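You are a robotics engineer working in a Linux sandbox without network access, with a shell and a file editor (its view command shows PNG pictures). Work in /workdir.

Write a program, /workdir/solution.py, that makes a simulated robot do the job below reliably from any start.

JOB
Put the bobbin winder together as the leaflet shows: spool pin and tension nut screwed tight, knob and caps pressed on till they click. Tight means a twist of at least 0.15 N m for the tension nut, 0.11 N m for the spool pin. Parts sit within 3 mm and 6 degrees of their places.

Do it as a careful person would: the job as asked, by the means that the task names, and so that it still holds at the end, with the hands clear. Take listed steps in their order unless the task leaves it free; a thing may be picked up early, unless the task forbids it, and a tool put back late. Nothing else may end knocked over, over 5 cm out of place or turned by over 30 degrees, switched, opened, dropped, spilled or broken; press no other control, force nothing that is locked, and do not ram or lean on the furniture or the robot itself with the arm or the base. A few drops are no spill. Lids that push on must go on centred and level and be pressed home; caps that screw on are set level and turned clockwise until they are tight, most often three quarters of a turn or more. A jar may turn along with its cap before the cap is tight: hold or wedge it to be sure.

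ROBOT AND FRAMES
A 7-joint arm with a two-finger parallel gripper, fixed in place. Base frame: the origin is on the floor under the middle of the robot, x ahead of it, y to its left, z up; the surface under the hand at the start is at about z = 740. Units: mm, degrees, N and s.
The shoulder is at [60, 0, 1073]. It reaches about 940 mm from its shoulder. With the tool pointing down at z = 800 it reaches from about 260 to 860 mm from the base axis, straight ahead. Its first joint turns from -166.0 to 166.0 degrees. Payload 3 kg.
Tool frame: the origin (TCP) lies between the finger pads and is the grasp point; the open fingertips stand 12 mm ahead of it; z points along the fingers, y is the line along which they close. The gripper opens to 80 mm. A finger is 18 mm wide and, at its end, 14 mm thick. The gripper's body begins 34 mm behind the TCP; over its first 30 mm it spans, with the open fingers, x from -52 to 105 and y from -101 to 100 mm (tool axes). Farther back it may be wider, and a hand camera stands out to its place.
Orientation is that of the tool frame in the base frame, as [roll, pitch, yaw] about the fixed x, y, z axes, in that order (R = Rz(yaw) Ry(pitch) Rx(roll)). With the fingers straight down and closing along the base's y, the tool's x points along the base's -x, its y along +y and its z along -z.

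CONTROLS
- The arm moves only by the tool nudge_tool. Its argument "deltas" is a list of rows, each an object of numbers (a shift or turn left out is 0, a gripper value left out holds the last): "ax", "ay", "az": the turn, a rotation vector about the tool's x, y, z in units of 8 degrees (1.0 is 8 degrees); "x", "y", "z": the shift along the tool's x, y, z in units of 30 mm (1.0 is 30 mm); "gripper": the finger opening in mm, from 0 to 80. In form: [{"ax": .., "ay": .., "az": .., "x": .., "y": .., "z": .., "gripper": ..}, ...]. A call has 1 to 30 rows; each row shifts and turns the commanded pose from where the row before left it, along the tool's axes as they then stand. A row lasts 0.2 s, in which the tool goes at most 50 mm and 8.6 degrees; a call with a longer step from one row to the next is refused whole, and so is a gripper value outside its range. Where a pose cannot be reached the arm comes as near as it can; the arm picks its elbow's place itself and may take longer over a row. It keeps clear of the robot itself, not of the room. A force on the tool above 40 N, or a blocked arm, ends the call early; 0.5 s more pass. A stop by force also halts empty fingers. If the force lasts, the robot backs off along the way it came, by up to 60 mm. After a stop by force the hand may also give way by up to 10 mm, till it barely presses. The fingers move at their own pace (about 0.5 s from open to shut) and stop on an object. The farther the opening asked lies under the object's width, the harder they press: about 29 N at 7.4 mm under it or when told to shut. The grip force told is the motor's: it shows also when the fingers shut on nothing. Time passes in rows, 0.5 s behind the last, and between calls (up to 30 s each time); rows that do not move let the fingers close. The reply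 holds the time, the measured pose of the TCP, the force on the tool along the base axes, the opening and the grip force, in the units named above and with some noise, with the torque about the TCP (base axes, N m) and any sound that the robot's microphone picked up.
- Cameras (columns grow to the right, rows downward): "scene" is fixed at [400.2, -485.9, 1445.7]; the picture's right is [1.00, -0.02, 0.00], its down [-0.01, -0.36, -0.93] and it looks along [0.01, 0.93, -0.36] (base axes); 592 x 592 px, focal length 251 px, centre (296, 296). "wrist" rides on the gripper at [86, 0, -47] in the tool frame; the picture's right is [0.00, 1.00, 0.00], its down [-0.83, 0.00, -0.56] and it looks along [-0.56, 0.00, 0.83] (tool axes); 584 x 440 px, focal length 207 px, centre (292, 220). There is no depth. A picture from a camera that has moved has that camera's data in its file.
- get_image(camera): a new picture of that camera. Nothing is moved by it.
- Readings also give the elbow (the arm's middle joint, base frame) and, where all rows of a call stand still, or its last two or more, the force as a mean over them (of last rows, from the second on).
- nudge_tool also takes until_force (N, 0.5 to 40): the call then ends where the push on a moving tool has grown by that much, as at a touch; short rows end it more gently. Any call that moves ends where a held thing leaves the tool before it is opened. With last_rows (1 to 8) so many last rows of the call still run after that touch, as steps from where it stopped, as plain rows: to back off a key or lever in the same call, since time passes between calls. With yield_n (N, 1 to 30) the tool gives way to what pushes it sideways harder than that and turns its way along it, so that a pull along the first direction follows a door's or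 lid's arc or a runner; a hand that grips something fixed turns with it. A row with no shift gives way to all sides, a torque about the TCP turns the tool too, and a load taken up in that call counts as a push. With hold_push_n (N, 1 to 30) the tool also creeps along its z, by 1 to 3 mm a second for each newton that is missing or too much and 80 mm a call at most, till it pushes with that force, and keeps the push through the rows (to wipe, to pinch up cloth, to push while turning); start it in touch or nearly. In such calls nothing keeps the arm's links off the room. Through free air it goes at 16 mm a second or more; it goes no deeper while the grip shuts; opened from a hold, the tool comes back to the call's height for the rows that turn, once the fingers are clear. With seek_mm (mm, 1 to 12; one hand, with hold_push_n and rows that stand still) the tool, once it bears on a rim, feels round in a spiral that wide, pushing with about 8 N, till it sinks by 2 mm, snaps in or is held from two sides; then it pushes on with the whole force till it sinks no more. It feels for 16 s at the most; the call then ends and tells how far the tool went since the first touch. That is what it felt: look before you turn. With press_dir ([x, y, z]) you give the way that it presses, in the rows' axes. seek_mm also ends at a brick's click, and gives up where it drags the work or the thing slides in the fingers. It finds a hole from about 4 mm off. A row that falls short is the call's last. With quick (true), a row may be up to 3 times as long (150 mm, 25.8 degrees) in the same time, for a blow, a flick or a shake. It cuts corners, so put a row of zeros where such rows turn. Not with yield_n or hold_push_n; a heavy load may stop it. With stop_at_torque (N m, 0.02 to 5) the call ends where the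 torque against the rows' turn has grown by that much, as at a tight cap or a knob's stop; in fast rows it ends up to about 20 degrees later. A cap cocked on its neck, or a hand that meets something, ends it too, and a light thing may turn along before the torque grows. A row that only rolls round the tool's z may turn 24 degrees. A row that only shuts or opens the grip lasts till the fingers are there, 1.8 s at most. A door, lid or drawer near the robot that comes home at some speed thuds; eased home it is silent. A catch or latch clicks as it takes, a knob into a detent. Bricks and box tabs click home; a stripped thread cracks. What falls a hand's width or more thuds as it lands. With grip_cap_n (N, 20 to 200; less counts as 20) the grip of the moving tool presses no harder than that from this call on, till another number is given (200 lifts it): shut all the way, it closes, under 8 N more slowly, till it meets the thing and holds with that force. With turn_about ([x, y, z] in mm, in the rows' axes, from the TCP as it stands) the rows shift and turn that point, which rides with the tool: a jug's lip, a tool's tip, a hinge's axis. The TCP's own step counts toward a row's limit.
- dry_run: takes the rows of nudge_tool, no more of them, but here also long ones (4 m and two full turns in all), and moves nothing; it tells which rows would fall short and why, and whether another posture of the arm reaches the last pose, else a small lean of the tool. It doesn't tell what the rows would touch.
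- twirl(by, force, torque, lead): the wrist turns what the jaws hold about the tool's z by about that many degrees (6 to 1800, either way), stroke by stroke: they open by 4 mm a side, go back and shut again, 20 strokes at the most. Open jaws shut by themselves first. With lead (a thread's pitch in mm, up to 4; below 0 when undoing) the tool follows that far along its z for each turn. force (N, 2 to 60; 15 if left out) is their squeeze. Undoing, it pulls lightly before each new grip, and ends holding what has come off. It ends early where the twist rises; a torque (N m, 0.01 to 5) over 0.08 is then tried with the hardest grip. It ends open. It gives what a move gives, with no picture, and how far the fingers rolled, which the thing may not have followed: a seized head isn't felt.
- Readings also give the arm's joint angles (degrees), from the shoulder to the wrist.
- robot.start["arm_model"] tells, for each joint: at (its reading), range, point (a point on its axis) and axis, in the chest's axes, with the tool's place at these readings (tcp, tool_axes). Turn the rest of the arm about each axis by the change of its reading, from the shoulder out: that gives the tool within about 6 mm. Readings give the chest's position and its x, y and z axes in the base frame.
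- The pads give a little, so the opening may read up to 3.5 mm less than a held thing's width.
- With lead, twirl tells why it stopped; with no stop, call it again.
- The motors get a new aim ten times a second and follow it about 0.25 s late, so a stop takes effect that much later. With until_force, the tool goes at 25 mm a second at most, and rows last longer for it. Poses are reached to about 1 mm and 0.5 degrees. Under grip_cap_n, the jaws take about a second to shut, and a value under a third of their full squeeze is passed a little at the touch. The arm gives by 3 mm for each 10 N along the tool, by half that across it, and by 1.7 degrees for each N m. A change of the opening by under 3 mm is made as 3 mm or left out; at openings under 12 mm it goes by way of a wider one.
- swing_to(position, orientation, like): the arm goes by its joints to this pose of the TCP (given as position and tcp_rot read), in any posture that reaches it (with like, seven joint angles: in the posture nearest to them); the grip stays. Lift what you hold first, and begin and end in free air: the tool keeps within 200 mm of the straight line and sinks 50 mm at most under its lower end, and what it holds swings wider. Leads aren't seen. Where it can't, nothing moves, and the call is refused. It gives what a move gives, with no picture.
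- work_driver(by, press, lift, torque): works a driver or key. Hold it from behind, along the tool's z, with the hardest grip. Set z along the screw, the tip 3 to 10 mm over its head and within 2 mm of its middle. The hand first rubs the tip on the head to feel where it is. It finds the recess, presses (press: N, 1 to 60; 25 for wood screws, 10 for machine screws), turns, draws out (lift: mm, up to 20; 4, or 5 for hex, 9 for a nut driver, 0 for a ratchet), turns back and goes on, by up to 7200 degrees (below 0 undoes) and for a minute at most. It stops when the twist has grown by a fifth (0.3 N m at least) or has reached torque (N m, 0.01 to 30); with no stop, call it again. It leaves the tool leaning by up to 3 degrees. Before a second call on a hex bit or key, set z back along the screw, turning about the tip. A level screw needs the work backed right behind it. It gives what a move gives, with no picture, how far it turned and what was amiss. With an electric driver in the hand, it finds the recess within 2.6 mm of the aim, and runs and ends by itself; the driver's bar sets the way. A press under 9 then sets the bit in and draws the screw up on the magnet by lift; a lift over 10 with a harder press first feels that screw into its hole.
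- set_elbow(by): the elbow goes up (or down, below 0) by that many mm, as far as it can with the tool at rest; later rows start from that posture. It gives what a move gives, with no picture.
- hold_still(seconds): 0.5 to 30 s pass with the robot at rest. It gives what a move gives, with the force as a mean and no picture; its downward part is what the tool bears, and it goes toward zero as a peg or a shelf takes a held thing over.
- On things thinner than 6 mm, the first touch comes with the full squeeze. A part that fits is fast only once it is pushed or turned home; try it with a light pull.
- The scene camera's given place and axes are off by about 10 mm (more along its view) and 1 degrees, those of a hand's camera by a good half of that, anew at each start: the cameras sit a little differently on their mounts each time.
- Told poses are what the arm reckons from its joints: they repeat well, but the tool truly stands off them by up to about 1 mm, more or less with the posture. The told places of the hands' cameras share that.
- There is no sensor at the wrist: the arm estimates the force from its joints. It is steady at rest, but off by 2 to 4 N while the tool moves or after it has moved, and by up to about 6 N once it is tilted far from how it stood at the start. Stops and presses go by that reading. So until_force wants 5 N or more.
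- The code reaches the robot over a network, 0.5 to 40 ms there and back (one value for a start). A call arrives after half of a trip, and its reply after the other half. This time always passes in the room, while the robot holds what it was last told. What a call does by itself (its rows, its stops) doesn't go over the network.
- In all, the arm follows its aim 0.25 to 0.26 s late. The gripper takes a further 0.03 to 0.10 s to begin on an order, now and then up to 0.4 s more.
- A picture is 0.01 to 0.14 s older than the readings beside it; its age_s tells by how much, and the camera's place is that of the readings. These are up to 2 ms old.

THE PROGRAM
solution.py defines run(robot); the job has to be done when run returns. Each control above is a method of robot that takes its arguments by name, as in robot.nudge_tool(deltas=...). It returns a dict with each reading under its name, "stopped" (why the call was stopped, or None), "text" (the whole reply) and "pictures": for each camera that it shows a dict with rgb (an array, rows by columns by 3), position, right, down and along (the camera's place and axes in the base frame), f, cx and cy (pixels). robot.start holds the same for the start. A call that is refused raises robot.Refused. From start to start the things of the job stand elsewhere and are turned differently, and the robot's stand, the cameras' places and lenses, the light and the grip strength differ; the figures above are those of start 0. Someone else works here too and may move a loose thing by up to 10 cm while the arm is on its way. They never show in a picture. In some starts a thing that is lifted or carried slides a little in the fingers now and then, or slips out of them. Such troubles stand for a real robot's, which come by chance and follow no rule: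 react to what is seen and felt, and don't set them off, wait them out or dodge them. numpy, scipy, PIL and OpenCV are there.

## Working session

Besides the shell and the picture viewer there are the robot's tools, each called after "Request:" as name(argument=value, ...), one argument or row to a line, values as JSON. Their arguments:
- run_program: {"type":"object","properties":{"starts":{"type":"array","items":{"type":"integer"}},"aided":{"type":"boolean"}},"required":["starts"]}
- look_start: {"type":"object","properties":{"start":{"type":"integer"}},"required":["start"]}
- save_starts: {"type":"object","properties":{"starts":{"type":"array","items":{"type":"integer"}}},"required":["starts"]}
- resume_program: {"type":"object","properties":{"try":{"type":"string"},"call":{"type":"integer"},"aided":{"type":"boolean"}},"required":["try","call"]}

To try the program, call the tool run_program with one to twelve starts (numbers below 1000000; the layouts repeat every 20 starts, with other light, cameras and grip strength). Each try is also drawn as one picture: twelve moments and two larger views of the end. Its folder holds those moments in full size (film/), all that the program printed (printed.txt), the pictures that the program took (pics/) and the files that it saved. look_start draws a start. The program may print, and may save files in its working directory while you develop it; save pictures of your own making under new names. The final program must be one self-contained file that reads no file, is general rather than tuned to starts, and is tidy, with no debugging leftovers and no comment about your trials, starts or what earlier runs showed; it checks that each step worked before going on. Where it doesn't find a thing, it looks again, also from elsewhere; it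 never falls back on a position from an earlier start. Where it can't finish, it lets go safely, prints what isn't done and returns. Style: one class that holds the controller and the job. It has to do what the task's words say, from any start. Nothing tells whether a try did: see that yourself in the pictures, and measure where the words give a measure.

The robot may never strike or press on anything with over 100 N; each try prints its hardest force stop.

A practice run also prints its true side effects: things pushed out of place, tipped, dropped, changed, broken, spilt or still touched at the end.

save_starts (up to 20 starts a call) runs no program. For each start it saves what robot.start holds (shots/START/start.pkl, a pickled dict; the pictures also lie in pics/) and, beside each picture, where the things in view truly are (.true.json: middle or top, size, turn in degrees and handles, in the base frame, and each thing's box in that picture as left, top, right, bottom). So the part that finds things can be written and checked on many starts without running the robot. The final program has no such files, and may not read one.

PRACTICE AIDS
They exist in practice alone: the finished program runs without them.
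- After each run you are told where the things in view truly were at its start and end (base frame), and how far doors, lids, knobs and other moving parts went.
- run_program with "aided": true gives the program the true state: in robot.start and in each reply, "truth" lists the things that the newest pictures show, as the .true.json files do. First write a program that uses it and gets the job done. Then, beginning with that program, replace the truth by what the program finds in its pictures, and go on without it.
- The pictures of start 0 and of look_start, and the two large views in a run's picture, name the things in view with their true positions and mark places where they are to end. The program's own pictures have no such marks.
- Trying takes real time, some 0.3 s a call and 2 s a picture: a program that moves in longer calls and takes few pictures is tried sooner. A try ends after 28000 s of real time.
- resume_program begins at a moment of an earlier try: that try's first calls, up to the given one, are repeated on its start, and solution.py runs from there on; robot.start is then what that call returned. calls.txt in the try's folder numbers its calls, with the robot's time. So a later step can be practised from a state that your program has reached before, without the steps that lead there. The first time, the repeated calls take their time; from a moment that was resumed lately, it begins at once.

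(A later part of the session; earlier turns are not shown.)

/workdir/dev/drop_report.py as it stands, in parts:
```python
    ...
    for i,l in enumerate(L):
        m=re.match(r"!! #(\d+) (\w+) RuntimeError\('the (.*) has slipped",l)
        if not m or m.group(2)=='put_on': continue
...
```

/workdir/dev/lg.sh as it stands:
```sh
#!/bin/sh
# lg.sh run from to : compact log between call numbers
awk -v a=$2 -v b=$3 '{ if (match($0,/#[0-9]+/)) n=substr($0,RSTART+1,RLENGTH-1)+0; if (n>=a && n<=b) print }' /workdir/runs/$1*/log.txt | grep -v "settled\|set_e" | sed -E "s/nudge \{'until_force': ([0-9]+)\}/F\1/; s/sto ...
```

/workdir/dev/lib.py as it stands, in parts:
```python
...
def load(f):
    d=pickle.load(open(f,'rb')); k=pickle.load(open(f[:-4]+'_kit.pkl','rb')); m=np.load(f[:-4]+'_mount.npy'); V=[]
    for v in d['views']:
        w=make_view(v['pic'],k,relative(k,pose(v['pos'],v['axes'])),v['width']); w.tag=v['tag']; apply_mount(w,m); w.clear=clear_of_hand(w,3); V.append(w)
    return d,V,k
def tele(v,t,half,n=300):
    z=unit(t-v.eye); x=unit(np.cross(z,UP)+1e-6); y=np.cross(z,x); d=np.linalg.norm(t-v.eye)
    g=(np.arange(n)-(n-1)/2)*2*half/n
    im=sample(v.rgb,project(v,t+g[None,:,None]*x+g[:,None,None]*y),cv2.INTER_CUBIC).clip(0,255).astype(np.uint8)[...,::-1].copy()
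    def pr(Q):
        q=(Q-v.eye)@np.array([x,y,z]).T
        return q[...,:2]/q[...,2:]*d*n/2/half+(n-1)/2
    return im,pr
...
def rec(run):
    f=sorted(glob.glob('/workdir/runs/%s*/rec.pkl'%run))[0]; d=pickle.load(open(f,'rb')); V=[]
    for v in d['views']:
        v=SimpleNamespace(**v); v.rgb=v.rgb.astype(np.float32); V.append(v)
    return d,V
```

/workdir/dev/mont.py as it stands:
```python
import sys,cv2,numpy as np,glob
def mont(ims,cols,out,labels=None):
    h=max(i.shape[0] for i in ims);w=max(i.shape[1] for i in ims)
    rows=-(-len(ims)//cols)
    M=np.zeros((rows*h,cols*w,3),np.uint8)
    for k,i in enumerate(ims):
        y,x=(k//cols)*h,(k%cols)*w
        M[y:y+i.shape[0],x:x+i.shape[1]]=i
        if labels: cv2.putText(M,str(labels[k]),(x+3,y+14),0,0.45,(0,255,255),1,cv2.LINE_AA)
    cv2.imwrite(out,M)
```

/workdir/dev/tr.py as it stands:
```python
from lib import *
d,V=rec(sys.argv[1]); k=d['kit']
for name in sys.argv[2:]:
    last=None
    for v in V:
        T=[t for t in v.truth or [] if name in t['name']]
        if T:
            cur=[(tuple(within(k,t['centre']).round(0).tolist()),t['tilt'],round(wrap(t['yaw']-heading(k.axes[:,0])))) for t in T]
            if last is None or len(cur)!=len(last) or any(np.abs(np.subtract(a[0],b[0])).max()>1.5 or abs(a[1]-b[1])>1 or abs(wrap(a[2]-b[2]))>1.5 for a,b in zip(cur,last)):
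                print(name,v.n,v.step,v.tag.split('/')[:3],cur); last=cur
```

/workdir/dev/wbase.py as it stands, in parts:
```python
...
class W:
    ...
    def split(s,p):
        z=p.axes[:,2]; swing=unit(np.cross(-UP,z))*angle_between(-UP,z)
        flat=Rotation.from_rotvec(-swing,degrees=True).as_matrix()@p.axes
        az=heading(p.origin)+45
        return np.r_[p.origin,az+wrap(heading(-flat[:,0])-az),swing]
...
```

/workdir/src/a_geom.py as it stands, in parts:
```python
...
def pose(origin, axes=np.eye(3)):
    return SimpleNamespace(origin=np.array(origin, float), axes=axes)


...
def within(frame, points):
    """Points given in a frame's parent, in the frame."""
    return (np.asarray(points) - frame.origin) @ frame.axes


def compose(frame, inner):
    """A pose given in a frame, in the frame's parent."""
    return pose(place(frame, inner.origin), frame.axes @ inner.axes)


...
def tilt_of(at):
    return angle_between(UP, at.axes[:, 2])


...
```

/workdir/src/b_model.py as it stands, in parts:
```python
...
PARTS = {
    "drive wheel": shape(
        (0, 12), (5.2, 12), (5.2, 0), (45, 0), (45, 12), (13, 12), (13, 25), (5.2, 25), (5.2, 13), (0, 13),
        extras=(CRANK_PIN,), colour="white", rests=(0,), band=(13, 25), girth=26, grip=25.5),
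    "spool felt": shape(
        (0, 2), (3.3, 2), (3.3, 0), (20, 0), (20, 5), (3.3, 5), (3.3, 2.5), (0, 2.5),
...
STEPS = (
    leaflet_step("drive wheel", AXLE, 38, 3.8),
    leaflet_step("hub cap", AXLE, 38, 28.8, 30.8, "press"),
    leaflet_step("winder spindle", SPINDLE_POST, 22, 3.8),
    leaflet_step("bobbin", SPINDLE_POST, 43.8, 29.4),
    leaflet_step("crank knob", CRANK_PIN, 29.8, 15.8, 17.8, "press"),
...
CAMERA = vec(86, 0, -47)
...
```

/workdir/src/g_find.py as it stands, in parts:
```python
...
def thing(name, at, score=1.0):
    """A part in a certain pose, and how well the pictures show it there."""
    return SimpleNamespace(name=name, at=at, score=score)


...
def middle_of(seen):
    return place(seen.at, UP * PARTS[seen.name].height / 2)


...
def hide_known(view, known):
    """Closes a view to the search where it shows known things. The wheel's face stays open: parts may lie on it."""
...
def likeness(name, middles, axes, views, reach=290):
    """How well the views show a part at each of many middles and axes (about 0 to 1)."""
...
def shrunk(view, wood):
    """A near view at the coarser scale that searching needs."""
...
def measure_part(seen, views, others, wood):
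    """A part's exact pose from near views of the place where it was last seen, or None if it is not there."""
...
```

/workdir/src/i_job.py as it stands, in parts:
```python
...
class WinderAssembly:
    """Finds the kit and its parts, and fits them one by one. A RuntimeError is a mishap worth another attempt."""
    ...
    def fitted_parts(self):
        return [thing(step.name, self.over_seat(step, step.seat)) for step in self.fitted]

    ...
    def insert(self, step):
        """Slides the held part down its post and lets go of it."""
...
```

```bash
cd /workdir && python3 dev/tr.py 021_start137 "crank knob" | cut -c1-150;  python3 dev/tr.py 021_start134 "hub cap" | cut -c1-150 | head -5; python3 dev/tr.py 021_start136 "hub cap" felt | cut -c1-150 | head -20; python3 dev/tr.py 021_start132 "spool cap" | cut -c1-150; python3 dev/tr.py 021_start133 "spool cap" | cut -c1-150; dev/lg.sh 021_start133 1130 1230 190 | grep -v "F7\|F6\|nudge g"| head -30
```

```text
crank knob 5  ['calibrate'] [((104.0, -83.0, 10.0), 83, -5)]
crank knob 282 winder spindle ['take_stock', 'find_plate_again'] [((-454.0, 255.0, -738.0), 82, -132)]
hub cap 5  ['calibrate'] [((-6.0, -113.0, 3.0), 29, -35)]
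hub cap 128 hub cap ['take_stock', 'find_plate_again'] [((-60.0, 43.0, 27.0), 180, 117)]
hub cap 172 hub cap ['put_on', 'insert'] [((6.0, 47.0, 86.0), 179, 20)]
hub cap 174 hub cap ['put_on', 'insert'] [((59.0, 0.0, 81.0), 179, 20)]
hub cap 191 hub cap ['take_stock', 'find_plate_again'] [((-57.0, 43.0, 27.0), 180, 130)]
hub cap 5  ['calibrate'] [((135.0, -111.0, 4.0), 35, 115)]
hub cap 182 hub cap ['put_on', 'insert'] [((60.0, 68.0, 84.0), 29, 110)]
hub cap 189 hub cap ['take_stock', 'find_plate_again'] [((58.0, 83.0, 11.0), 85, -177)]
hub cap 243 hub cap ['take_stock', 'find_plate_again'] [((-122.0, -23.0, 11.0), 90, 88)]
hub cap 303 hub cap ['put_on', 'fetch'] [((201.0, 21.0, 11.0), 90, -90)]
hub cap 330 hub cap ['put_on', 'insert'] [((3.0, -46.0, 88.0), 44, 55)]
hub cap 334 hub cap ['put_on', 'insert'] [((60.0, 1.0, 81.0), 0, 51)]
hub cap 353 hub cap ['take_stock', 'find_plate_again'] [((201.0, 21.0, 11.0), 90, -91)]
hub cap 405 hub cap ['put_on', 'insert'] [((37.0, 70.0, 89.0), 44, -56)]
hub cap 409 hub cap ['put_on', 'insert'] [((61.0, 1.0, 81.0), 0, -60)]
hub cap 425 hub cap ['take_stock', 'find_plate_again'] [((201.0, 20.0, 11.0), 90, -93)]
hub cap 479 hub cap ['put_on', 'insert'] [((3.0, -48.0, 87.0), 44, 55)]
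hub cap 484 hub cap ['put_on', 'insert'] [((59.0, -1.0, 80.0), 0, 51)]
hub cap 502 hub cap ['take_stock', 'find_plate_again'] [((200.0, 19.0, 11.0), 90, -92)]
hub cap 556 hub cap ['put_on', 'insert'] [((2.0, -46.0, 87.0), 44, 54)]
hub cap 560 hub cap ['put_on', 'insert'] [((58.0, -1.0, 81.0), 0, 50)]
felt 5  ['calibrate'] [((76.0, 105.0, 12.0), 0, 0)]
felt 189 hub cap ['take_stock', 'find_plate_again'] [((77.0, 110.0, 12.0), 30, -3)]
felt 218 hub cap ['put_on', 'fetch'] [((162.0, 132.0, 2.0), 0, -11)]
felt 425 hub cap ['take_stock', 'find_plate_again'] [((162.0, 130.0, 2.0), 0, -11)]
spool cap 5  ['calibrate'] [((-214.0, 102.0, 8.0), 0, 19)]
spool cap 1327 spool cap ['take_stock', 'find_plate_again'] [((-205.0, 97.0, 8.0), 0, 26)]
spool cap 1374 spool cap ['put_on', 'insert'] [((-144.0, 60.0, 125.0), 0, 75)]
spool cap 1376 spool cap ['put_on', 'insert'] [((-82.0, 24.0, 120.0), 0, 76)]
spool cap 1394 spool cap ['take_stock', 'find_plate_again'] [((-203.0, 98.0, 8.0), 0, 23)]
spool cap 1439 spool cap ['put_on', 'insert'] [((-142.0, 54.0, 124.0), 0, 71)]
spool cap 1441 spool cap ['put_on', 'insert'] [((-80.0, 19.0, 120.0), 0, 71)]
spool cap 1449 spool cap ['put_on', 'gap_under'] [((-80.0, 19.0, 96.0), 0, 71)]
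spool cap 5  ['calibrate'] [((27.0, -111.0, 5.0), 35, 36)]
spool cap 529 drive wheel ['align', 'gap_under'] [((27.0, -111.0, 4.0), 33, 36)]
spool cap 603 tension disc ['put_on', 'insert'] [((27.0, -111.0, 4.0), 31, 36)]
spool cap 740 tension nut ['screw_by_rim', 'run_down', 'gap_under'] [((27.0, -112.0, 4.0), 29, 37)]
spool cap 874 spool pin ['screw_by_shaft', 'run_down', 'gap_under'] [((28.0, -113.0, 4.0), 27, 37)]
 #1131 nudge {hold_push_n: 7} [143.78 121.84 17.58] F [-1.6, 1.7, 0.9] w 0.0 
 dragged to [145.57 118.26 9.22]
 measured (([108.45, 120.39, 5.02]), tilt 17.7 head 56 q 0.77, moved, ([-36.7 , 2.76, -1.83]))
 measured (([108.48, 120.41, 5.06]), tilt 17.7 head 56 q 0.76, moved, ([0.03, 0.01, 0.05]))
 direct cost inf (0s)
 drag spool felt [108.91 121.04 7.44]
 #1153 nudge {hold_push_n: 7} [144.24 105.08 19.38] F [-2.8, 5.3, 8.0] w 0.0 
 dragged to [147.88 98.54 7.44]
 measured (([125.42, 111.97, -0.06]), tilt 0.0 head 118 q 0.85, moved, ([-22.46, 13.44, -5.01]))
 direct cost inf (0s)
 drag spool felt [125.42 111.97 2.44]
 #1172 nudge {hold_push_n: 7} [164.86 90.47 17.28] F [-1.3, 2.5, 6.4] w 0.0 
 dragged to [164.39 89.47 2.44]
 measured (([158.08, 95.64, -0.17]), tilt 0.0 head 85 q 0.89, moved, ([-6.31, 6.16, -0.1 ]))
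 direct cost 1.78 (0s)
 grasp spool felt [158.08 95.64 12.33] yaw 95 lean 0 in part [ 0. 0. 12.5] open 52 room [ 0.33 6.06 21.67]
 plate [ 0.48 -0.09 -0.13] 0.73 crank 0.7 q 0.57 (1s)
 held [ 0.11 -0. 12.84] fit [-0.17 -0.05 12.58] tilt 0.0 q 0.8 
 bottom at 31.4
 plate [ 0.4 -0.05 -0.15] 0.72 crank 0.7 q 0.47 (1s)
 gap 0.28 q [0.04, 0.06]
== put_on spool #1215 
 measured (([-184.51, -79.63, 0.17]), tilt 0.0 head -85 q 0.69, moved, ([ 1.81, -0.67, -0.04]))
 direct cost 0.57 (0s)
 grasp spool [-184.51 -79.63 36.17] yaw 165 lean 0 in part [-0. -0. 36.] open 44 room [24.17 6. 25. ]
 plate [ 0.47 0.05 -0.34] 0.80 crank 0.7 q 0.61 (1s)
 held [ 0.26 -0. 35.41] fit [ 0.73 -0.06 35.48] tilt 0.3 q 0.71 
```

View /workdir/start0/pics/000_scene.png

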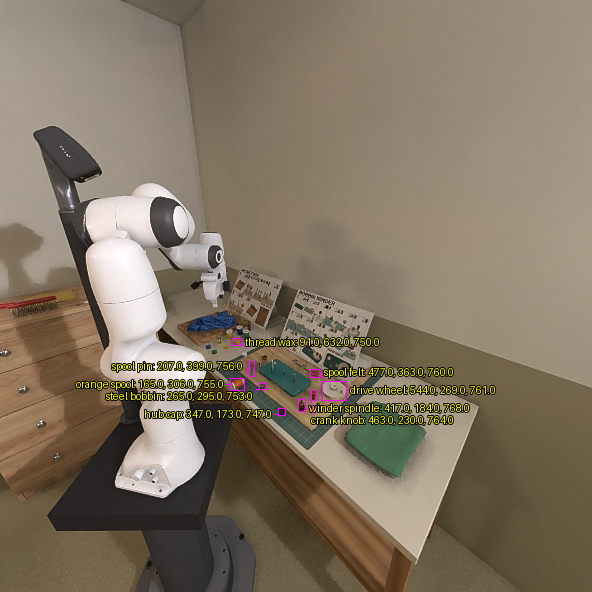

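```bash
cd /workdir && dev/lg.sh 021_start136 303 350 190 | grep -v "nudge g"| head -30; echo; dev/lg.sh 021_start132 1350 1392 190 | grep -v "nudge g"| head -24; echo; dev/lg.sh 021_start133 1255 1297 230 | grep -v "F7\|F6\|nudge g"| head -20
```

```text
 #321 F7 [202.64 20.84 20.43] F [-1.3, 0.7, 1.8] w 34.4 
 #322 F6 [202.74 19.24 16.23] F [-1.3, 0.3, 0.3] w 34.4 
 plate [-0.32 -0.13 -0.34] -0.05 crank -0.4 q 0.80 (0s)
 held [ 2.21 -0. 9.97] fit [ 1.39 0.01 11.01] tilt 0.1 q 0.79 
 #335 F7 [63.22 3.54 68.93] F [1.0, 0.1, 1.3] w 21.0 
 #338 F7 [64.02 3.04 63.43] F [0.0, 2.3, 2.4] w 21.0 stop9 
 #339 F7 [64.12 3.14 63.43] F [-0.5, 2.2, 2.0] w 21.0 stop4 
 #340 nudge {hold_push_n: 8, seek_mm: 4} [65.32 3.63 63.63] F [0.6, 2.0, 0.2] w 21.0 stopped in row 5: it sank and bears again, or is held from two sides {the tool went since the first touch
 #341 F7 [65.32 3.63 63.63] F [0.8, 2.0, 0.7] w 21.0 stop3 
!! #341 insert (the hub cap does not go on its post)
 set down [202.64 19.34 16.23] yaw -1 lean 46
 #346 F7 [202.74 19.64 19.73] F [-0.1, 0.3, 1.6] w 21.0 
 #347 F6 [203.04 19.64 16.03] F [-1.7, 0.8, 3.7] w 21.0 
 bottom at -9.3
== take_stock hub cap #350 
 plate [ 1.63 -0.43 -0.02] -0.03 crank -0.4 q 0.86 (0s)
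 kit [439.35 43.48 748.37] -89.91741394805445

survey #1350 cap -202,89 0.67
== put_on spool cap #1350 
 measured (([-202.11, 89.73, 0.1 ]), tilt 0.0 head 21 q 0.72, moved, ([ 0.18, 0.27, -0.51]))
 direct cost 0.59 (0s)
 grasp spool cap [-202.11 89.73 14.1 ] yaw 101 lean 0 in part [ 0. 0. 14.] open 36 room [ 2.1 6.12 25. ]
 #1366 F7 [-202.18 89.22 18.58] F [0.2, 1.8, -1.8] w 35.6 
 #1367 F6 [-201.83 89.43 14.48] F [0.5, 1.9, -1.7] w 35.6 
 plate [-0.2 0.11 -0.47] 1.47 crank -0.9 q 0.59 (1s)
 held [-0.28 0. 14.49] fit [ 0.12 0.05 15.03] tilt 0.2 q 0.65 
 #1377 F7 [-80.48 18.16 113.58] F [-0.2, 1.9, 0.3] w 22.6 
 PRACTICE DROP spool cap
 #1380 F7 [-80.55 17.95 113.08] F [-0.2, 0.3, 2.1] w 22.4 stop5 
 #1381 nudge {hold_push_n: 8, seek_mm: 4} [-77.45 12.71 113.08] F [-3.8, 1.4, -0.3] w 22.4 stopped in row 5: it sank and bears again, or is held from two sides {the tool went since the first
 #1382 F7 [-77.45 12.85 112.98] F [-3.7, 1.3, 1.0] w 22.4 stop6 
!! #1382 insert (the spool cap does not go on its post)
 set down [-201.83 89.43 14.58] yaw 101 lean 0
 #1386 F7 [-201.62 89.5 24.58] F [-0.1, 0.8, -0.8] w 22.4 stop9 
 #1387 F7 [-201.9 89.78 24.58] F [-1.1, 0.9, 0.3] w 22.4 stop3 
 #1388 F6 [-201.4 89.85 24.58] F [0.8, 1.5, -0.3] w 22.4 stop7 
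 bottom at -9.9
== take_stock spool cap #1391 
 plate [ 2.38 -4.77 -0.24] 1.97 crank -1.0 q 0.66 (1s)
 kit [312.58 370.31 747.02] -44.367797126956

 PRACTICE DROP spool cap
!! #1282 insert (the spool cap has slipped in the fingers)
 bottom at 75.5
== take_stock spool cap #1285 
 #1286 nudge [-13.94 -61.46 145.68] F [-0.8, 0.3, 1.3] w 80.0 {out of reach, approached as far as the arm can: row 16 (row 16: joint 6, 7 at its end (1 is at the shoulder); short by 3.0 mm and 4.0 degrees)}
!! #1286 find_plate_again (the arm fell short of its aim (out of reach))
!! #1286 take_stock (the arm fell short of its aim (out of reach))
 #1287 nudge [-13.87 -62.67 149.28] F [-0.4, 0.5, 0.0] w 80.0 {out of reach, approached as far as the arm can: row 1 (row 1: joint 6, 7 at its end (1 is at the shoulder); short by 8.0 mm and 0.0 degrees)}
== take_stock spool cap #1287 
 #1288 nudge [-13.65 -62.31 146.38] F [-0.9, 0.9, 1.6] w 80.0 {out of reach, approached as far as the arm can: row 2 (row 2: joint 6, 7 at its end (1 is at the shoulder); short by 4.0 mm and 5.0 degrees)}
!! #1288 find_plate_again (the arm fell short of its aim (out of reach))
!! #1288 take_stock (the arm fell short of its aim (out of reach))
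 #1289 nudge [-13.73 -62.38 149.48] F [-0.4, 0.8, 1.0] w 80.0 {out of reach, approached as far as the arm can: row 1 (row 1: joint 6, 7 at its end (1 is at the shoulder); short by 8.0 mm and 0.0 degrees)}
== take_stock spool cap #1289 
 #1290 nudge [-13.65 -62.03 147.58] F [-0.5, 0.9, 0.2] w 80.0 {out of reach, approached as far as the arm can: row 2 (row 2: joint 6, 7 at its end (1 is at the shoulder); short by 4.0 mm and 5.0 degrees)}
!! #1290 find_plate_again (the arm fell short of its aim (out of reach))
!! #1290 take_stock (the arm fell short of its aim (out of reach))
 #1291 nudge [-14.01 -62.67 150.48] F [-1.2, 1.2, -0.3] w 80.0 {out of reach, approached as far as the arm can: row 1 (row 1: joint 6, 7 at its end (1 is at the shoulder); short by 8.0 mm and 0.0 degrees)}
== take_stock spool cap #1291 
 #1292 nudge [-13.51 -62.88 148.18] F [-0.9, 0.5, 1.3] w 80.0 {out of reach, approached as far as the arm can: row 2 (row 2: joint 6, 7 at its end (1 is at the shoulder); short by 4.0 mm and 4.0 degrees)}
```

```bash
cd /workdir && grep -n "settled\|set_e" runs/021_start133/log.txt | tail -12 | cut -c1-150; grep -h "joint . *at its end\|joint .*at its end" runs/02[01]*/log.txt | grep -v dry | cut -c1-60,120-230 | head -12; python3 - <<'E'
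import sys; sys.path.insert(0,'dev')
from lib import *
d,V=rec('021_start136')
for v in V:
    if 'insert' in v.tag and v.n>320 and v.truth:
        T={t['name']:t for t in v.truth}
        if 'hub cap' in T and 'drive wheel' in T:
            c=within(v.kit,T['hub cap']['centre']); print(v.n,c,within(v.kit,T['drive wheel']['centre']),'belief',middle_of(thing('hub cap',compose(v.tool,v.held.at))),T['hub cap']['tilt'], v.plate.origin)
print(T['hub cap'])
E
```

```text
443:    settled [ 0.26 -0.08  0.48] [-80.19  17.6   36.45] yaw 160 lean 47 q 78 39 -4 108 -27 73 -22
454:    settled [-0.3   0.   -0.44] [-80.26  17.75 100.04] yaw 130 lean 0 q 67 14 -2 138 2 27 -22
456:    settled [ 0.12 -0.42  0.06] [-80.26  17.75  70.04] yaw 130 lean 0 q 67 19 -2 138 2 23 -21
462:    settled [ 0.18 -0.54 -0.31] [-80.2   18.06  66.46] yaw 160 lean 47 q 77 36 -2 109 -28 76 -23
464:    settled [-0.03 -0.04  0.39] [-80.2   18.06  36.46] yaw 160 lean 47 q 76 39 -2 108 -28 74 -22
492:    #1075 t1941 set_e {'by': 200}  [ 75.53 118.82  89.58] F [-0.6, -0.3, 0.8] Tz -0.2 w 79.8  {'out of reach, approached as far as the arm can': '
504:    #1116 t2000 set_e {'by': 200}  [ 75.54 117.67  90.48] F [-0.4, 0.4, -0.2] Tz -0.04 w 79.8  {'out of reach, approached as far as the arm can': 
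537:    settled [-0.14 -0.08  0.36] [158.08  95.64  27.33] yaw 95 lean 0 q 49 31 -10 126 14 24 -22
544:    settled [ 0.12 -0.25 -0.17] [-79.9   18.96 111.71] yaw 151 lean 0 q 63 13 2 138 -1 29 -41
557:    settled [-0.06  0.36  0.19] [-184.51  -79.63   63.17] yaw 165 lean 0 q 70 16 10 145 -8 19 -33
564:    settled [-0.15 -0.3  -0.2 ] [-80.03  19.06 134.07] yaw 151 lean 0 q 57 10 8 138 -3 32 -40
578:    settled [ 0.75 -0.14  0.66] [  28.91 -116.63   33.23] yaw -109 lean 26 q -4 20 48 158 -140 24 -29
    #423 t635 nudge   [155.16 -68.67  57.48] F [0.3, 1.2, 0. arm can': 'row 1 (row 1: joint 6 at its end (1 is at the shoulder); short by 20.0 mm and 0.0 degrees)'}
    #1286 t2256 nudge   [-13.94 -61.46 145.68] F [-0.8, 0.3,the arm can': 'row 16 (row 16: joint 6, 7 at its end (1 is at the shoulder); short by 3.0 mm and 4.0 degrees)'}
    #1287 t2257 nudge   [-13.87 -62.67 149.28] F [-0.4, 0.5,the arm can': 'row 1 (row 1: joint 6, 7 at its end (1 is at the shoulder); short by 8.0 mm and 0.0 degrees)'}
    #1288 t2258 nudge   [-13.65 -62.31 146.38] F [-0.9, 0.9, the arm can': 'row 2 (row 2: joint 6, 7 at its end (1 is at the shoulder); short by 4.0 mm and 5.0 degrees)'}
    #1289 t2259 nudge   [-13.73 -62.38 149.48] F [-0.4, 0.8, the arm can': 'row 1 (row 1: joint 6, 7 at its end (1 is at the shoulder); short by 8.0 mm and 0.0 degrees)'}
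    #1290 t2260 nudge   [-13.65 -62.03 147.58] F [-0.5, 0.9, the arm can': 'row 2 (row 2: joint 6, 7 at its end (1 is at the shoulder); short by 4.0 mm and 5.0 degrees)'}
    #1291 t2260 nudge   [-14.01 -62.67 150.48] F [-1.2, 1.2,s the arm can': 'row 1 (row 1: joint 6, 7 at its end (1 is at the shoulder); short by 8.0 mm and 0.0 degrees)'}
    #1292 t2262 nudge   [-13.51 -62.88 148.18] F [-0.9, 0.5, the arm can': 'row 2 (row 2: joint 6, 7 at its end (1 is at the shoulder); short by 4.0 mm and 4.0 degrees)'}
    #1293 t2262 nudge   [-13.73 -64.08 150.98] F [0.0, 1.4, the arm can': 'row 1 (row 1: joint 6, 7 at its end (1 is at the shoulder); short by 8.0 mm and 0.0 degrees)'}
    #1294 t2263 nudge   [-14.08 -63.3  148.78] F [-0.5, -0.1 the arm can': 'row 2 (row 2: joint 6, 7 at its end (1 is at the shoulder); short by 4.0 mm and 4.0 degrees)'}
    #1295 t2264 nudge   [-14.01 -63.37 151.98] F [-0.2, 0.1, the arm can': 'row 1 (row 1: joint 6, 7 at its end (1 is at the shoulder); short by 8.0 mm and 0.0 degrees)'}
    #1296 t2265 nudge   [-13.16 -64.51 152.68] F [-0.6, 0.2,the arm can': 'row 1 (row 1: joint 6, 7 at its end (1 is at the shoulder); short by 6.0 mm and 3.0 degrees)'}
330 [  3.04 -46.78  87.63] [60.11  0.14 36.63] belief [  2.97 -47.18  88.48] 44 [ 0.   0.  -0.3]
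334 [60.11  0.14 80.63] [60.11  0.14 36.63] belief [60.17  0.23 81.23] 0 [ 0.   0.  -0.3]
405 [35.58 69.6  88.63] [60.48  0.57 36.63] belief [35.69 69.29 89.14] 44 [ 0.    0.   -0.02]
409 [59.48  0.57 80.63] [60.48  0.57 36.63] belief [59.94  0.31 81.  ] 0 [ 0.    0.   -0.02]
479 [  2.83 -47.01  86.63] [59.89 -0.09 36.63] belief [  3.51 -47.32  86.83] 44 [ 0.    0.   -0.78]
484 [58.89 -0.09 79.63] [59.89 -0.09 36.63] belief [59.02 -0.51 79.83] 0 [ 0.    0.   -0.78]
556 [  2.01 -46.2   86.63] [60.07 -0.29 36.63] belief [  2.22 -46.4   86.82] 44 [ 0.    0.   -0.38]
560 [58.07 -1.28 80.63] [60.07 -0.29 36.63] belief [58.73 -0.97 81.07] 0 [ 0.    0.   -0.38]
{'name': 'hub cap', 'centre': [438.0, -13.0, 829.0], 'size': [22.0, 22.0, 14.0], 'yaw': -40.0, 'tilt': 0, 'foot_top_z': [822.0, 836.0]}
```

```bash
cd /workdir && grep -H "settled" runs/02[01]*/log.txt | awk '{q5=$(NF-2); q6=$(NF-1); q4=$(NF-3); if (q5>70||q5<-70||q6<10||q4>152) print}' | sed -E 's/runs.//; s/.log.txt: +settled \[[^]]*\]//' | awk '!s[$1 $(NF-2) $(NF-1)]++' | cut -c1-110 | awk 'NR%2==1' | head -40; cat dev/arm.py | head -30; python3 -c "
import pickle
s=pickle.load(open('shots/0/start.pkl','rb')); m=s['arm_model']
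for j in m['joints'] if 'joints' in m else []: print(j)
print({k:v for k,v in m.items() if k!='joints'})" 2>&1 | cut -c1-250 | head -12
```

```text
020_start100 [ 117.53 -122.87   23.86] yaw 86 lean 0 q 42 14 -4 164 28 2 -30
020_start100 [-26.38 -94.01  29.05] yaw 64 lean 0 q 76 15 -14 160 30 7 14
020_start100 [-105.4  -173.26   41.51] yaw -92 lean 42 q 76 7 3 167 -139 38 -6
020_start101 [159.86 -64.77  57.93] yaw 111 lean 0 q 35 10 6 158 -4 12 -21
020_start101 [105.14 -94.52  37.75] yaw -123 lean 38 q 52 12 2 158 -128 31 -14
020_start101 [-178.8   -38.55   41.66] yaw 89 lean 26 q 107 29 -28 133 -78 3 117
020_start102 [-67.81 -95.68  41.21] yaw 111 lean 15 q 79 26 -5 141 -8 -2 16
020_start103 [ 249.51 -117.27   31.23] yaw 94 lean 27 q -22 33 39 163 -3 -28 -38
020_start103 [ -29.57 -120.43   21.02] yaw 97 lean 0 q 63 20 4 151 -10 9 24
020_start106 [  66.67 -119.42   21.11] yaw 88 lean 0 q 63 15 1 162 -4 3 26
020_start106 [99.35 -1.64 81.12] yaw 160 lean 45 q 0 21 48 145 80 27 -147
020_start110 [  74.   -118.81   23.87] yaw 89 lean 0 q 52 16 -3 157 9 6 -3
020_start111 [99.77 -1.53 84.21] yaw 160 lean 49 q 23 26 17 127 73 42 -141
020_start111 [  49.68 -115.39   33.07] yaw -87 lean 31 q 37 23 14 139 -153 13 -27
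020_start112 [ 148.84 -122.41   23.92] yaw 101 lean 0 q 32 14 -1 165 -14 1 -11
020_start112 [ 205.18 -101.74   29.09] yaw 149 lean 0 q 10 15 10 159 -23 7 -61
020_start112 [-182.61  -44.98   41.8 ] yaw 91 lean 26 q 120 31 -30 148 17 -14 32
020_start113 [  73.99 -123.93   21.15] yaw 107 lean 0 q 41 14 0 166 -26 0 4
020_start113 [199.55 -49.36  41.56] yaw 90 lean 26 q -10 28 36 162 11 -30 -36
020_start113 [201.5  -48.17  41.73] yaw 88 lean 26 q -10 29 37 161 14 -30 -36
020_start118 [ 128.96 -117.51   31.41] yaw 95 lean 26 q 14 29 23 158 6 -30 -24
021_start124 [ 66.09 -92.96  31.85] yaw 69 lean 0 q 59 13 -7 162 14 5 14
021_start124 [ 235.85 -104.     29.02] yaw 10 lean 0 q 52 17 -21 156 40 9 27
021_start126 [153.04 -88.17  57.9 ] yaw 136 lean 0 q 48 7 2 162 -1 11 -41
021_start126 [ 65.29 -77.39  28.98] yaw 94 lean 0 q 76 16 -9 156 17 8 2
021_start126 [99.39 -1.22 78.18] yaw 170 lean 45 q 45 16 0 142 79 45 -149
021_start126 [-36.48 -34.63  98.3 ] yaw 112 lean 44 q -16 54 74 150 -143 44 102
021_start127 [  43.11 -117.77   21.02] yaw 89 lean 0 q 68 19 -2 152 6 8 17
021_start128 [-200.23  -67.84   41.62] yaw 90 lean 26 q 105 37 -22 120 -38 7 81
021_start129 [-87.76  13.79  78.93] yaw -160 lean 72 q 72 39 -1 114 -76 76 -28
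021_start132 [ 147.95 -122.32   23.89] yaw 104 lean 0 q 42 14 -2 165 21 1 -40
021_start132 [ 205.1  -101.89   29.06] yaw 155 lean 0 q 36 15 -6 160 17 6 -97
021_start132 [ -45.54 -119.26   55.36] yaw 100 lean 0 q 50 8 14 164 -12 9 20
021_start133 [  74.22 -124.25   21.12] yaw 106 lean 0 q 51 14 0 166 13 0 -23
021_start133 [156.   -63.9   37.64] yaw -101 lean 38 q -28 26 51 153 -164 28 -37
021_start133 [  28.91 -116.63   33.23] yaw -109 lean 26 q -4 20 48 158 -140 24 -29
021_start135 [ 189.49 -125.62   25.27] yaw 104 lean 21 q 10 24 19 142 83 8 -114
021_start136 [59.92  0.25 86.09] yaw 150 lean 0 q 27 4 -28 160 6 17 -67
021_start136 [94.04  0.18 50.79] yaw 165 lean 0 q 16 12 -19 158 20 12 -97
021_start136 [61.83 -4.3  69.08] yaw 110 lean 44 q -22 7 16 159 146 30 -171
from lib import *
def fk(M,q):
    P=np.array(M['point'],float); A=np.array(M['axis'],float); R=np.eye(3); t=np.zeros(3); pts=[];axs=[]
    for p,a,d in zip(P,A,q-np.array(M['at'])):
        pts.append(R@p+t); axs.append(R@a); r=turn(a,d); t=R@(p-r@p)+t; R=R@r
    return pose(R@M['tcp']+t,R@np.array(M['tool_axes']).T),np.array(pts),np.array(axs)
def ik(M,goal,q,w3=1e-3):
    lo,hi=np.array(M['range']).T
    for it in range(60):
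        T,pts,axs=fk(M,q); e=np.r_[(goal.origin-T.origin)/200,np.radians(spin_of(goal.axes@T.axes.T))]
        J=np.r_[np.cross(axs,T.origin-pts).T/200,axs.T]; J[:,2]*=w3
        if abs(e).max()<1e-3: break
        e=e/max(1,np.linalg.norm(e)/0.25)
        d=J.T@np.linalg.solve(J@J.T+1e-3*np.eye(6),e); d[2]*=w3; q=q+np.degrees(d)
    return q,pts,abs(e).max()
if __name__=='__main__':
    print({tuple(map(tuple,pickle.load(open('shots/%d/start.pkl'%i,'rb'))['arm_model']['range'])) for i in range(20)})
    for L in (0,10,5,16):
        M=pickle.load(open('shots/%d/start.pkl'%L,'rb'))['arm_model']
        f=[f for f in files()[1:] if lay(f)%20==L][0]; k=pickle.load(open(f[:-4]+'_kit.pkl','rb')); k=pose(k.origin-(0,0,1073),k.axes)
        q0=np.array(M['at']); q0[0]+=q0[2]; q0[2]=0
        for yaw,lean in [(y,52) for y in (0,30,60,90,120,150)]+[(y,-70) for y in (150,180,210,240,270)]:
            q,_,_=ik(M,compose(k,pose((-85,15,70),hand_axes(90))),q0)
            for s in np.linspace(0,1,8): q,_,_=ik(M,compose(k,pose((-85,15,70),hand_axes(90+(yaw-90)*s))),q)
            for s in np.linspace(0,1,8): q,pts,e=ik(M,compose(k,pose((-85,15,70),hand_axes(yaw,lean*s))),q)
            print(L,yaw,lean,q.round(0),'wrist',within(k,pts[5]).round(0),'%.2f'%e)
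{'at': [74.1, -4.42, 15.07, 129.18, 1.37, 55.04, 88.34], 'range': [[-164.0, 164.0], [-99.0, 99.0], [-164.0, 164.0], [6.0, 174.0], [-164.0, 164.0], [-33.0, 179.0], [-209.0, 119.0]], 'point': [[60.0, 0.0, 0.0], [60.0, 0.0, 0.0], [53.3, -23.4, 315.1], [
```

```bash
cd /workdir && cat > dev/_x.py <<'E'
from lib import *
ims=[]
for run,lo,hi,name in (('021_start134',140,170,'hub cap'),('021_start127',120,150,'hub cap'),('021_start136',205,232,'hub cap'),('021_start136',260,285,'hub cap'),('021_start126',245,275,'hub cap')):
    d,V=rec(run); row=[]
    for v in V:
        if lo<v.n<hi and v.tag.startswith('put_on/fetch') and len(row)<3:
            t=[t for t in v.truth if t['name']==name]
            if t: row.append(tele(v,within(v.kit,t[0]['centre']),22,200)[0]); cv2.putText(row[-1],'%s %d t%d'%(run[-3:],v.n,t[0]['tilt']),(2,14),0,.45,(0,255,255))
    ims.append(np.vstack(row+[np.zeros((200,200,3),np.uint8)]*(3-len(row))))
cv2.imwrite('v/a.png',np.hstack(ims))
E
python3 dev/_x.py
```

```text
(no output)
```

View /workdir/v/a.png

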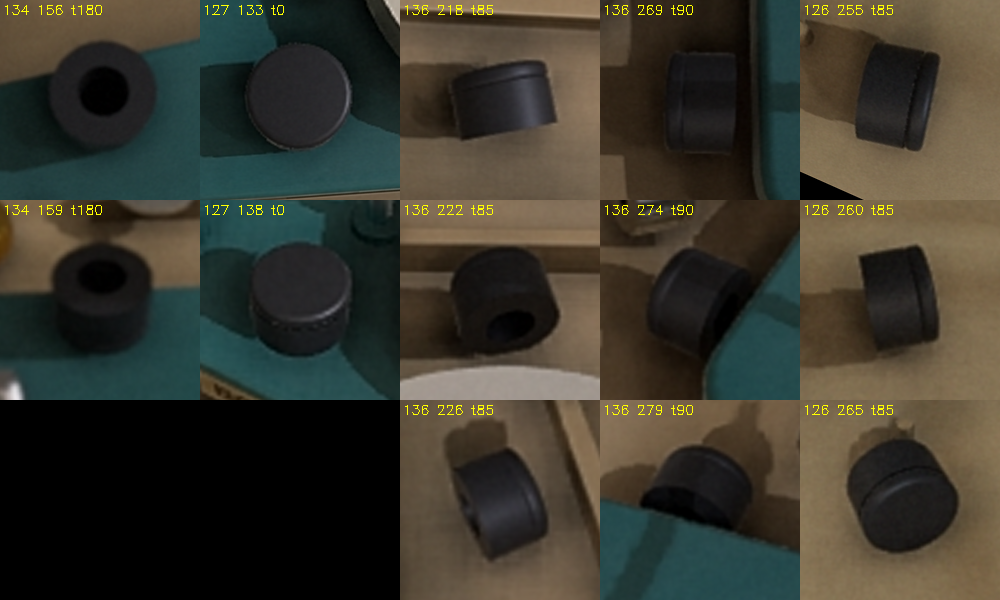

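```bash
cd /workdir && for r in 132 133 128; do echo == $r; grep -n -A7 "^  drag " runs/021_start$r/log.txt | grep -v "^--\|direct\|set_e\|settled\|g0\|g80" | sed -E "s/nudge \{'until_force': ([0-9]+)\}/F\1/; s/stopped in row ([0-9]+): F/stop\1/; s/Tz [-0-9.]+//; s/array//g; s/ t[0-9]+ / /; s/RuntimeError//; s/'//g; s/real [0-9]+//; s/^[0-9]+[-:]//" | tr -s ' ' | cut -c1-135 | head -26; done
```

```text
== 132
 drag tension disc [-80.94 -15.97 21.89]
 #512 F6 [-78.02 -19.23 38.68] F [-2.3, 1.4, -0.6] w 0.0 stop24 
 #513 F6 [-78.02 -19.23 38.78] F [-1.7, 1.2, -1.5] w 0.0 stop3 
 #514 nudge {hold_push_n: 7} [-46.76 12.87 38.18] F [-4.1, -0.9, 7.6] w 0.0 
 dragged to [-49.12 15.85 21.89]
 measured (([-50.89, 16.3 , 20.21]), tilt 0.0 head -63 q 0.67, moved, ([-1.78, 0.46, 0.07]))
 drag tension disc [-50.89 16.3 21.96]
 #529 F6 [-49.52 12.37 38.58] F [-1.2, 0.3, 0.2] w 0.0 stop24 
 #530 F6 [-48.88 12.3 38.58] F [-1.1, 0.5, -1.9] w 0.0 stop4 
 #531 nudge {hold_push_n: 7} [-29.43 24.53 38.08] F [-4.1, 2.0, 7.9] w 0.0 
 dragged to [-29.24 28.8 21.96]
 measured (([-31.74, 27.91, 20.21]), tilt 0.0 head 72 q 0.57, moved, ([-2.49, -0.9 , 0. ]))
 drag spool felt [-18.54 83.42 2.18]
 #1004 F6 [-19.02 78.79 19.78] F [-0.8, 0.8, -0.7] w 0.0 stop23 
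 #1005 F6 [-19.16 78.79 19.78] F [-1.1, 0.9, -0.2] w 0.0 stop3 
 #1006 nudge {hold_push_n: 7} [ 3.54 73.63 19.88] F [-4.0, 5.2, 5.5] w 0.0 
 dragged to [ 5.61 76.95 2.18]
 measured (([ 2.79, 78.64, -0.16]), tilt 0.0 head 99 q 0.66, moved, ([-2.82, 1.69, 0.17]))
 drag spool felt [ 2.79 78.64 2.34]
 #1023 F6 [ 2.76 74.12 19.98] F [0.7, 1.6, -0.3] w 0.0 stop24 
 #1024 F6 [ 2.76 73.98 19.98] F [0.2, 1.9, -0.3] w 0.0 stop4 
 #1025 nudge {hold_push_n: 7} [25.24 74.97 19.78] F [-4.6, 4.2, 6.1] w 0.0 
 dragged to [27.79 78.64 2.34]
 measured (([23.6 , 79.87, -0.14]), tilt 0.0 head 75 q 0.72, moved, ([-4.19, 1.23, 0.01]))
 drag spool felt [23.6 79.87 2.36]
 #1042 F6 [23.76 75.89 19.88] F [0.2, 1.0, -0.8] w 0.0 stop23 
== 133
 drag crank knob [109.19 -83.63 8.95]
 #346 F6 [108.71 -83.38 30.78] F [1.2, 0.8, 2.3] w 0.0 stop23 
 #347 F6 [109.14 -83.1 30.78] F [0.1, 0.6, 1.1] w 0.0 stop3 
 #348 nudge {hold_push_n: 7} [131.71 -76.43 30.98] F [-4.1, 3.2, 8.1] w 0.0 
 dragged to [133.34 -77.16 8.95]
 drag spool felt [ 75.68 117.2 9.03]
!! #1001 drag (there is no room for the hand)
!! #1001 put_on (there is no room for the hand)
== take_stock spool felt #1002 
 plate [ 0.15 -1.06 -0.11] 0.61 crank 0.6 q 0.65 (1s)
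 kit [314.09 378.45 748.12] -44.87959899259776
survey #1028 felt 75,119 0.58; spool -185,-79 t2 0.54; cap 28,-113 t21 0.78
== put_on spool felt #1028 
 drag spool felt [ 75.44 118.21 9.08]
!! #1042 drag (there is no room for the hand)
!! #1042 put_on (there is no room for the hand)
== take_stock spool felt #1043 
 plate [-0.01 -0.07 -0.08] 0.59 crank 0.5 q 0.63 (1s)
 kit [314.04 378.4 748.12] -44.87959899259776
survey #1067 felt 76,119 0.47; spool -186,-80 t4 0.48; cap 27,-112 t24 0.80
== put_on spool felt #1067 
 drag spool felt [ 75.46 118.16 8.89]
!! #1082 drag (there is no room for the hand)
!! #1082 put_on (there is no room for the hand)
== take_stock spool felt #1083 
 plate [-0.07 -0.05 -0.14] 0.61 crank 0.7 q 0.65 (1s)
== 128
 drag tension disc [92.52 25.67 39.91]
!! #684 drag (there is no room for the hand)
!! #684 put_on (there is no room for the hand)
== take_stock tension disc #685 
 plate [-0.03 0.06 0.02] -0.08 crank 1.6 q 0.68 (1s)
 kit [314.76 521.01 748.47] -44.88527421329104
survey #710 felt 77,104 0.70; spool -216,112 t8 0.58; nut -158,26 t4 0.66; cap -254,18 t37 0.51; pin -142,-78 t99 0.50; disc -265,24 t2
== put_on tension disc #710 
 drag tension disc [ 8.01 152.64 5.69]
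!! #756 drag (there is no room for the hand)
!! #756 put_on (there is no room for the hand)
== take_stock tension disc #757 
 plate [ 0.04 0.07 -0.01] -0.24 crank 2.1 q 0.69 (1s)
 kit [314.94 521.04 748.47] -44.88527421329104
survey #784 felt 77,104 0.71; spool -215,113 t5 0.61; nut -159,26 t3 0.65; cap 33,16 t106 0.22; pin -142,-77 t98 0.45; disc -254,18 t32
```

```bash
cd /workdir && cat > dev/meas_data.py <<'E'
# collects the near views of every measure, with the truth -> /tmp/meas.pkl
from lib import *
out=[]
for f in sorted(sum([glob.glob('/workdir/runs/%s*/rec.pkl'%r) for r in sys.argv[1:]],[])):
    run=f.split('/')[-2]; d=pickle.load(open(f,'rb')); G=[]
    for v in d['views']:
        v=SimpleNamespace(**v)
        if 'fetch' not in v.tag: continue
        p=v.tool.origin-v.tool.axes[:,0]*(15-CAMERA[0])
        s=min(v.loose,key=lambda s:np.linalg.norm((middle_of(s)-p)[:2]))
        if np.linalg.norm((middle_of(s)-p)[:2])<4 and not (G and len(G[-1].views)==1): G.append(SimpleNamespace(run=run,seen=s,views=[v],wood=d['wood'],others=[o for o in v.loose if o is not s]))
        elif G: G[-1].views.append(v)
    for g in G:
        v=g.views[0]; w=WinderAssembly.__new__(WinderAssembly); w.plate=v.plate; w.crank=v.crank; w.fitted=list(STEPS[:v.fitted]); g.others+=w.fitted_parts(); g.n=v.n
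        k=getattr(v,'kit',d['kit']); T=[t for x in g.views for t in x.truth or []]
        g.truth=sorted([(np.linalg.norm(within(k,t['centre'])-middle_of(g.seen)),t['name'],within(k,t['centre']),t['tilt']) for t in T],key=lambda x:x[0])[:1]
        for x in g.views: x.truth=x.loose=None
        if len(g.views)>1: out.append(g)
pickle.dump(out,open('/tmp/meas.pkl','wb')); print(len(out))
E
python3 dev/meas_data.py 020 021; ls -la /tmp/meas.pkl; free -g | head -2
cat > dev/_x.py <<'E'
from lib import *
G=pickle.load(open('/tmp/meas.pkl','rb'))[int(sys.argv[1])::2]
TN={'steel bobbin':'bobbin','orange spool':'spool'}
R=[]
for g in G:
    V=[SimpleNamespace(**vars(v)|{'rgb':v.rgb.astype(np.float32)}) for v in g.views]
    dist,tn,c,tt=g.truth[0] if g.truth else (99,'',0,0); tn=TN.get(tn,tn); res={}
    for name in [g.seen.name]+([n for n in ('spool cap','bobbin','tension disc') if n!=g.seen.name] if g.seen.name in ('spool cap','bobbin','tension disc') else []):
        s=thing(name,pose(middle_of(g.seen)-g.seen.at.axes[:,2]*PARTS[name].height/2,g.seen.at.axes))
        m=measure_part(s,V,g.others,g.wood)
        if m:
            co=[shrunk(v,g.wood) for v in V]
            for v in co: hide_known(v,g.others)
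            res[name]=(m.score,likeness(name,middle_of(m)[None],m.at.axes[None,:,2],co)[0],np.linalg.norm(middle_of(m)-c),tilt_of(m.at))
        else: res[name]=(0,0,99,0)
    R.append((g.run,g.n,g.seen.name,tn,dist,tt,res))
pickle.dump(R,open('/tmp/mr%s.pkl'%sys.argv[1],'wb'))
E
time (python3 dev/_x.py 0 & python3 dev/_x.py 1; wait)
```

```text
               total        used        free      shared  buff/cache   available
Mem:               3           0           2           0           1           3Traceback (most recent call last):
  File "/workdir/dev/meas_data.py", line 16, in <module>
    g.truth=sorted([(np.linalg.norm(within(k,t['centre'])-middle_of(g.seen)),t['name'],within(k,t['centre']),t['tilt']) for t in T],key=lambda x:x[0])[:1]
                                                                                                             ~^^^^^^^^
KeyError: 'tilt'
ls: cannot access '/tmp/meas.pkl': No such file or directory
Traceback (most recent call last):
  File "/workdir/dev/_x.py", line 2, in <module>
    G=pickle.load(open('/tmp/meas.pkl','rb'))[int(sys.argv[1])::2]
                  ~~~~^^^^^^^^^^^^^^^^^^^^^^
FileNotFoundError: [Errno 2] No such file or directory: '/tmp/meas.pkl'
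Traceback (most recent call last):
  File "/workdir/dev/_x.py", line 2, in <module>
    G=pickle.load(open('/tmp/meas.pkl','rb'))[int(sys.argv[1])::2]
                  ~~~~^^^^^^^^^^^^^^^^^^^^^^
FileNotFoundError: [Errno 2] No such file or directory: '/tmp/meas.pkl'

real	0m0.690s
user	0m1.164s
sys	0m0.108s
```

```bash
cd /workdir && mkdir -p /tmp/meas && python3 - <<'E'
s=open('dev/meas_data.py').read()
s=s.replace("t['tilt'])","t.get('tilt',0))").replace("out=[]\n","").replace("G=[]\n","G=[]; out=[]\n").replace("pickle.dump(out,open('/tmp/meas.pkl','wb')); print(len(out))","    pickle.dump(out,open('/tmp/meas/%s.pkl'%run,'wb'))")
open('dev/meas_data.py','w').write(s)
s=open('dev/_x.py').read()
s=s.replace("G=pickle.load(open('/tmp/meas.pkl','rb'))[int(sys.argv[1])::2]","G=(g for f in sorted(glob.glob('/tmp/meas/*.pkl'))[int(sys.argv[1])::2] for g in pickle.load(open(f,'rb')))")
open('dev/meas_eval.py','w').write(s)
E
python3 dev/meas_data.py 020 021; df -h /tmp | tail -1; time (python3 dev/meas_eval.py 0 & python3 dev/meas_eval.py 1; wait)
```

```text
/dev/vda        252G  8.7G   73G  11% /
real	7m41.058s
user	14m32.668s
sys	0m1.193s
```

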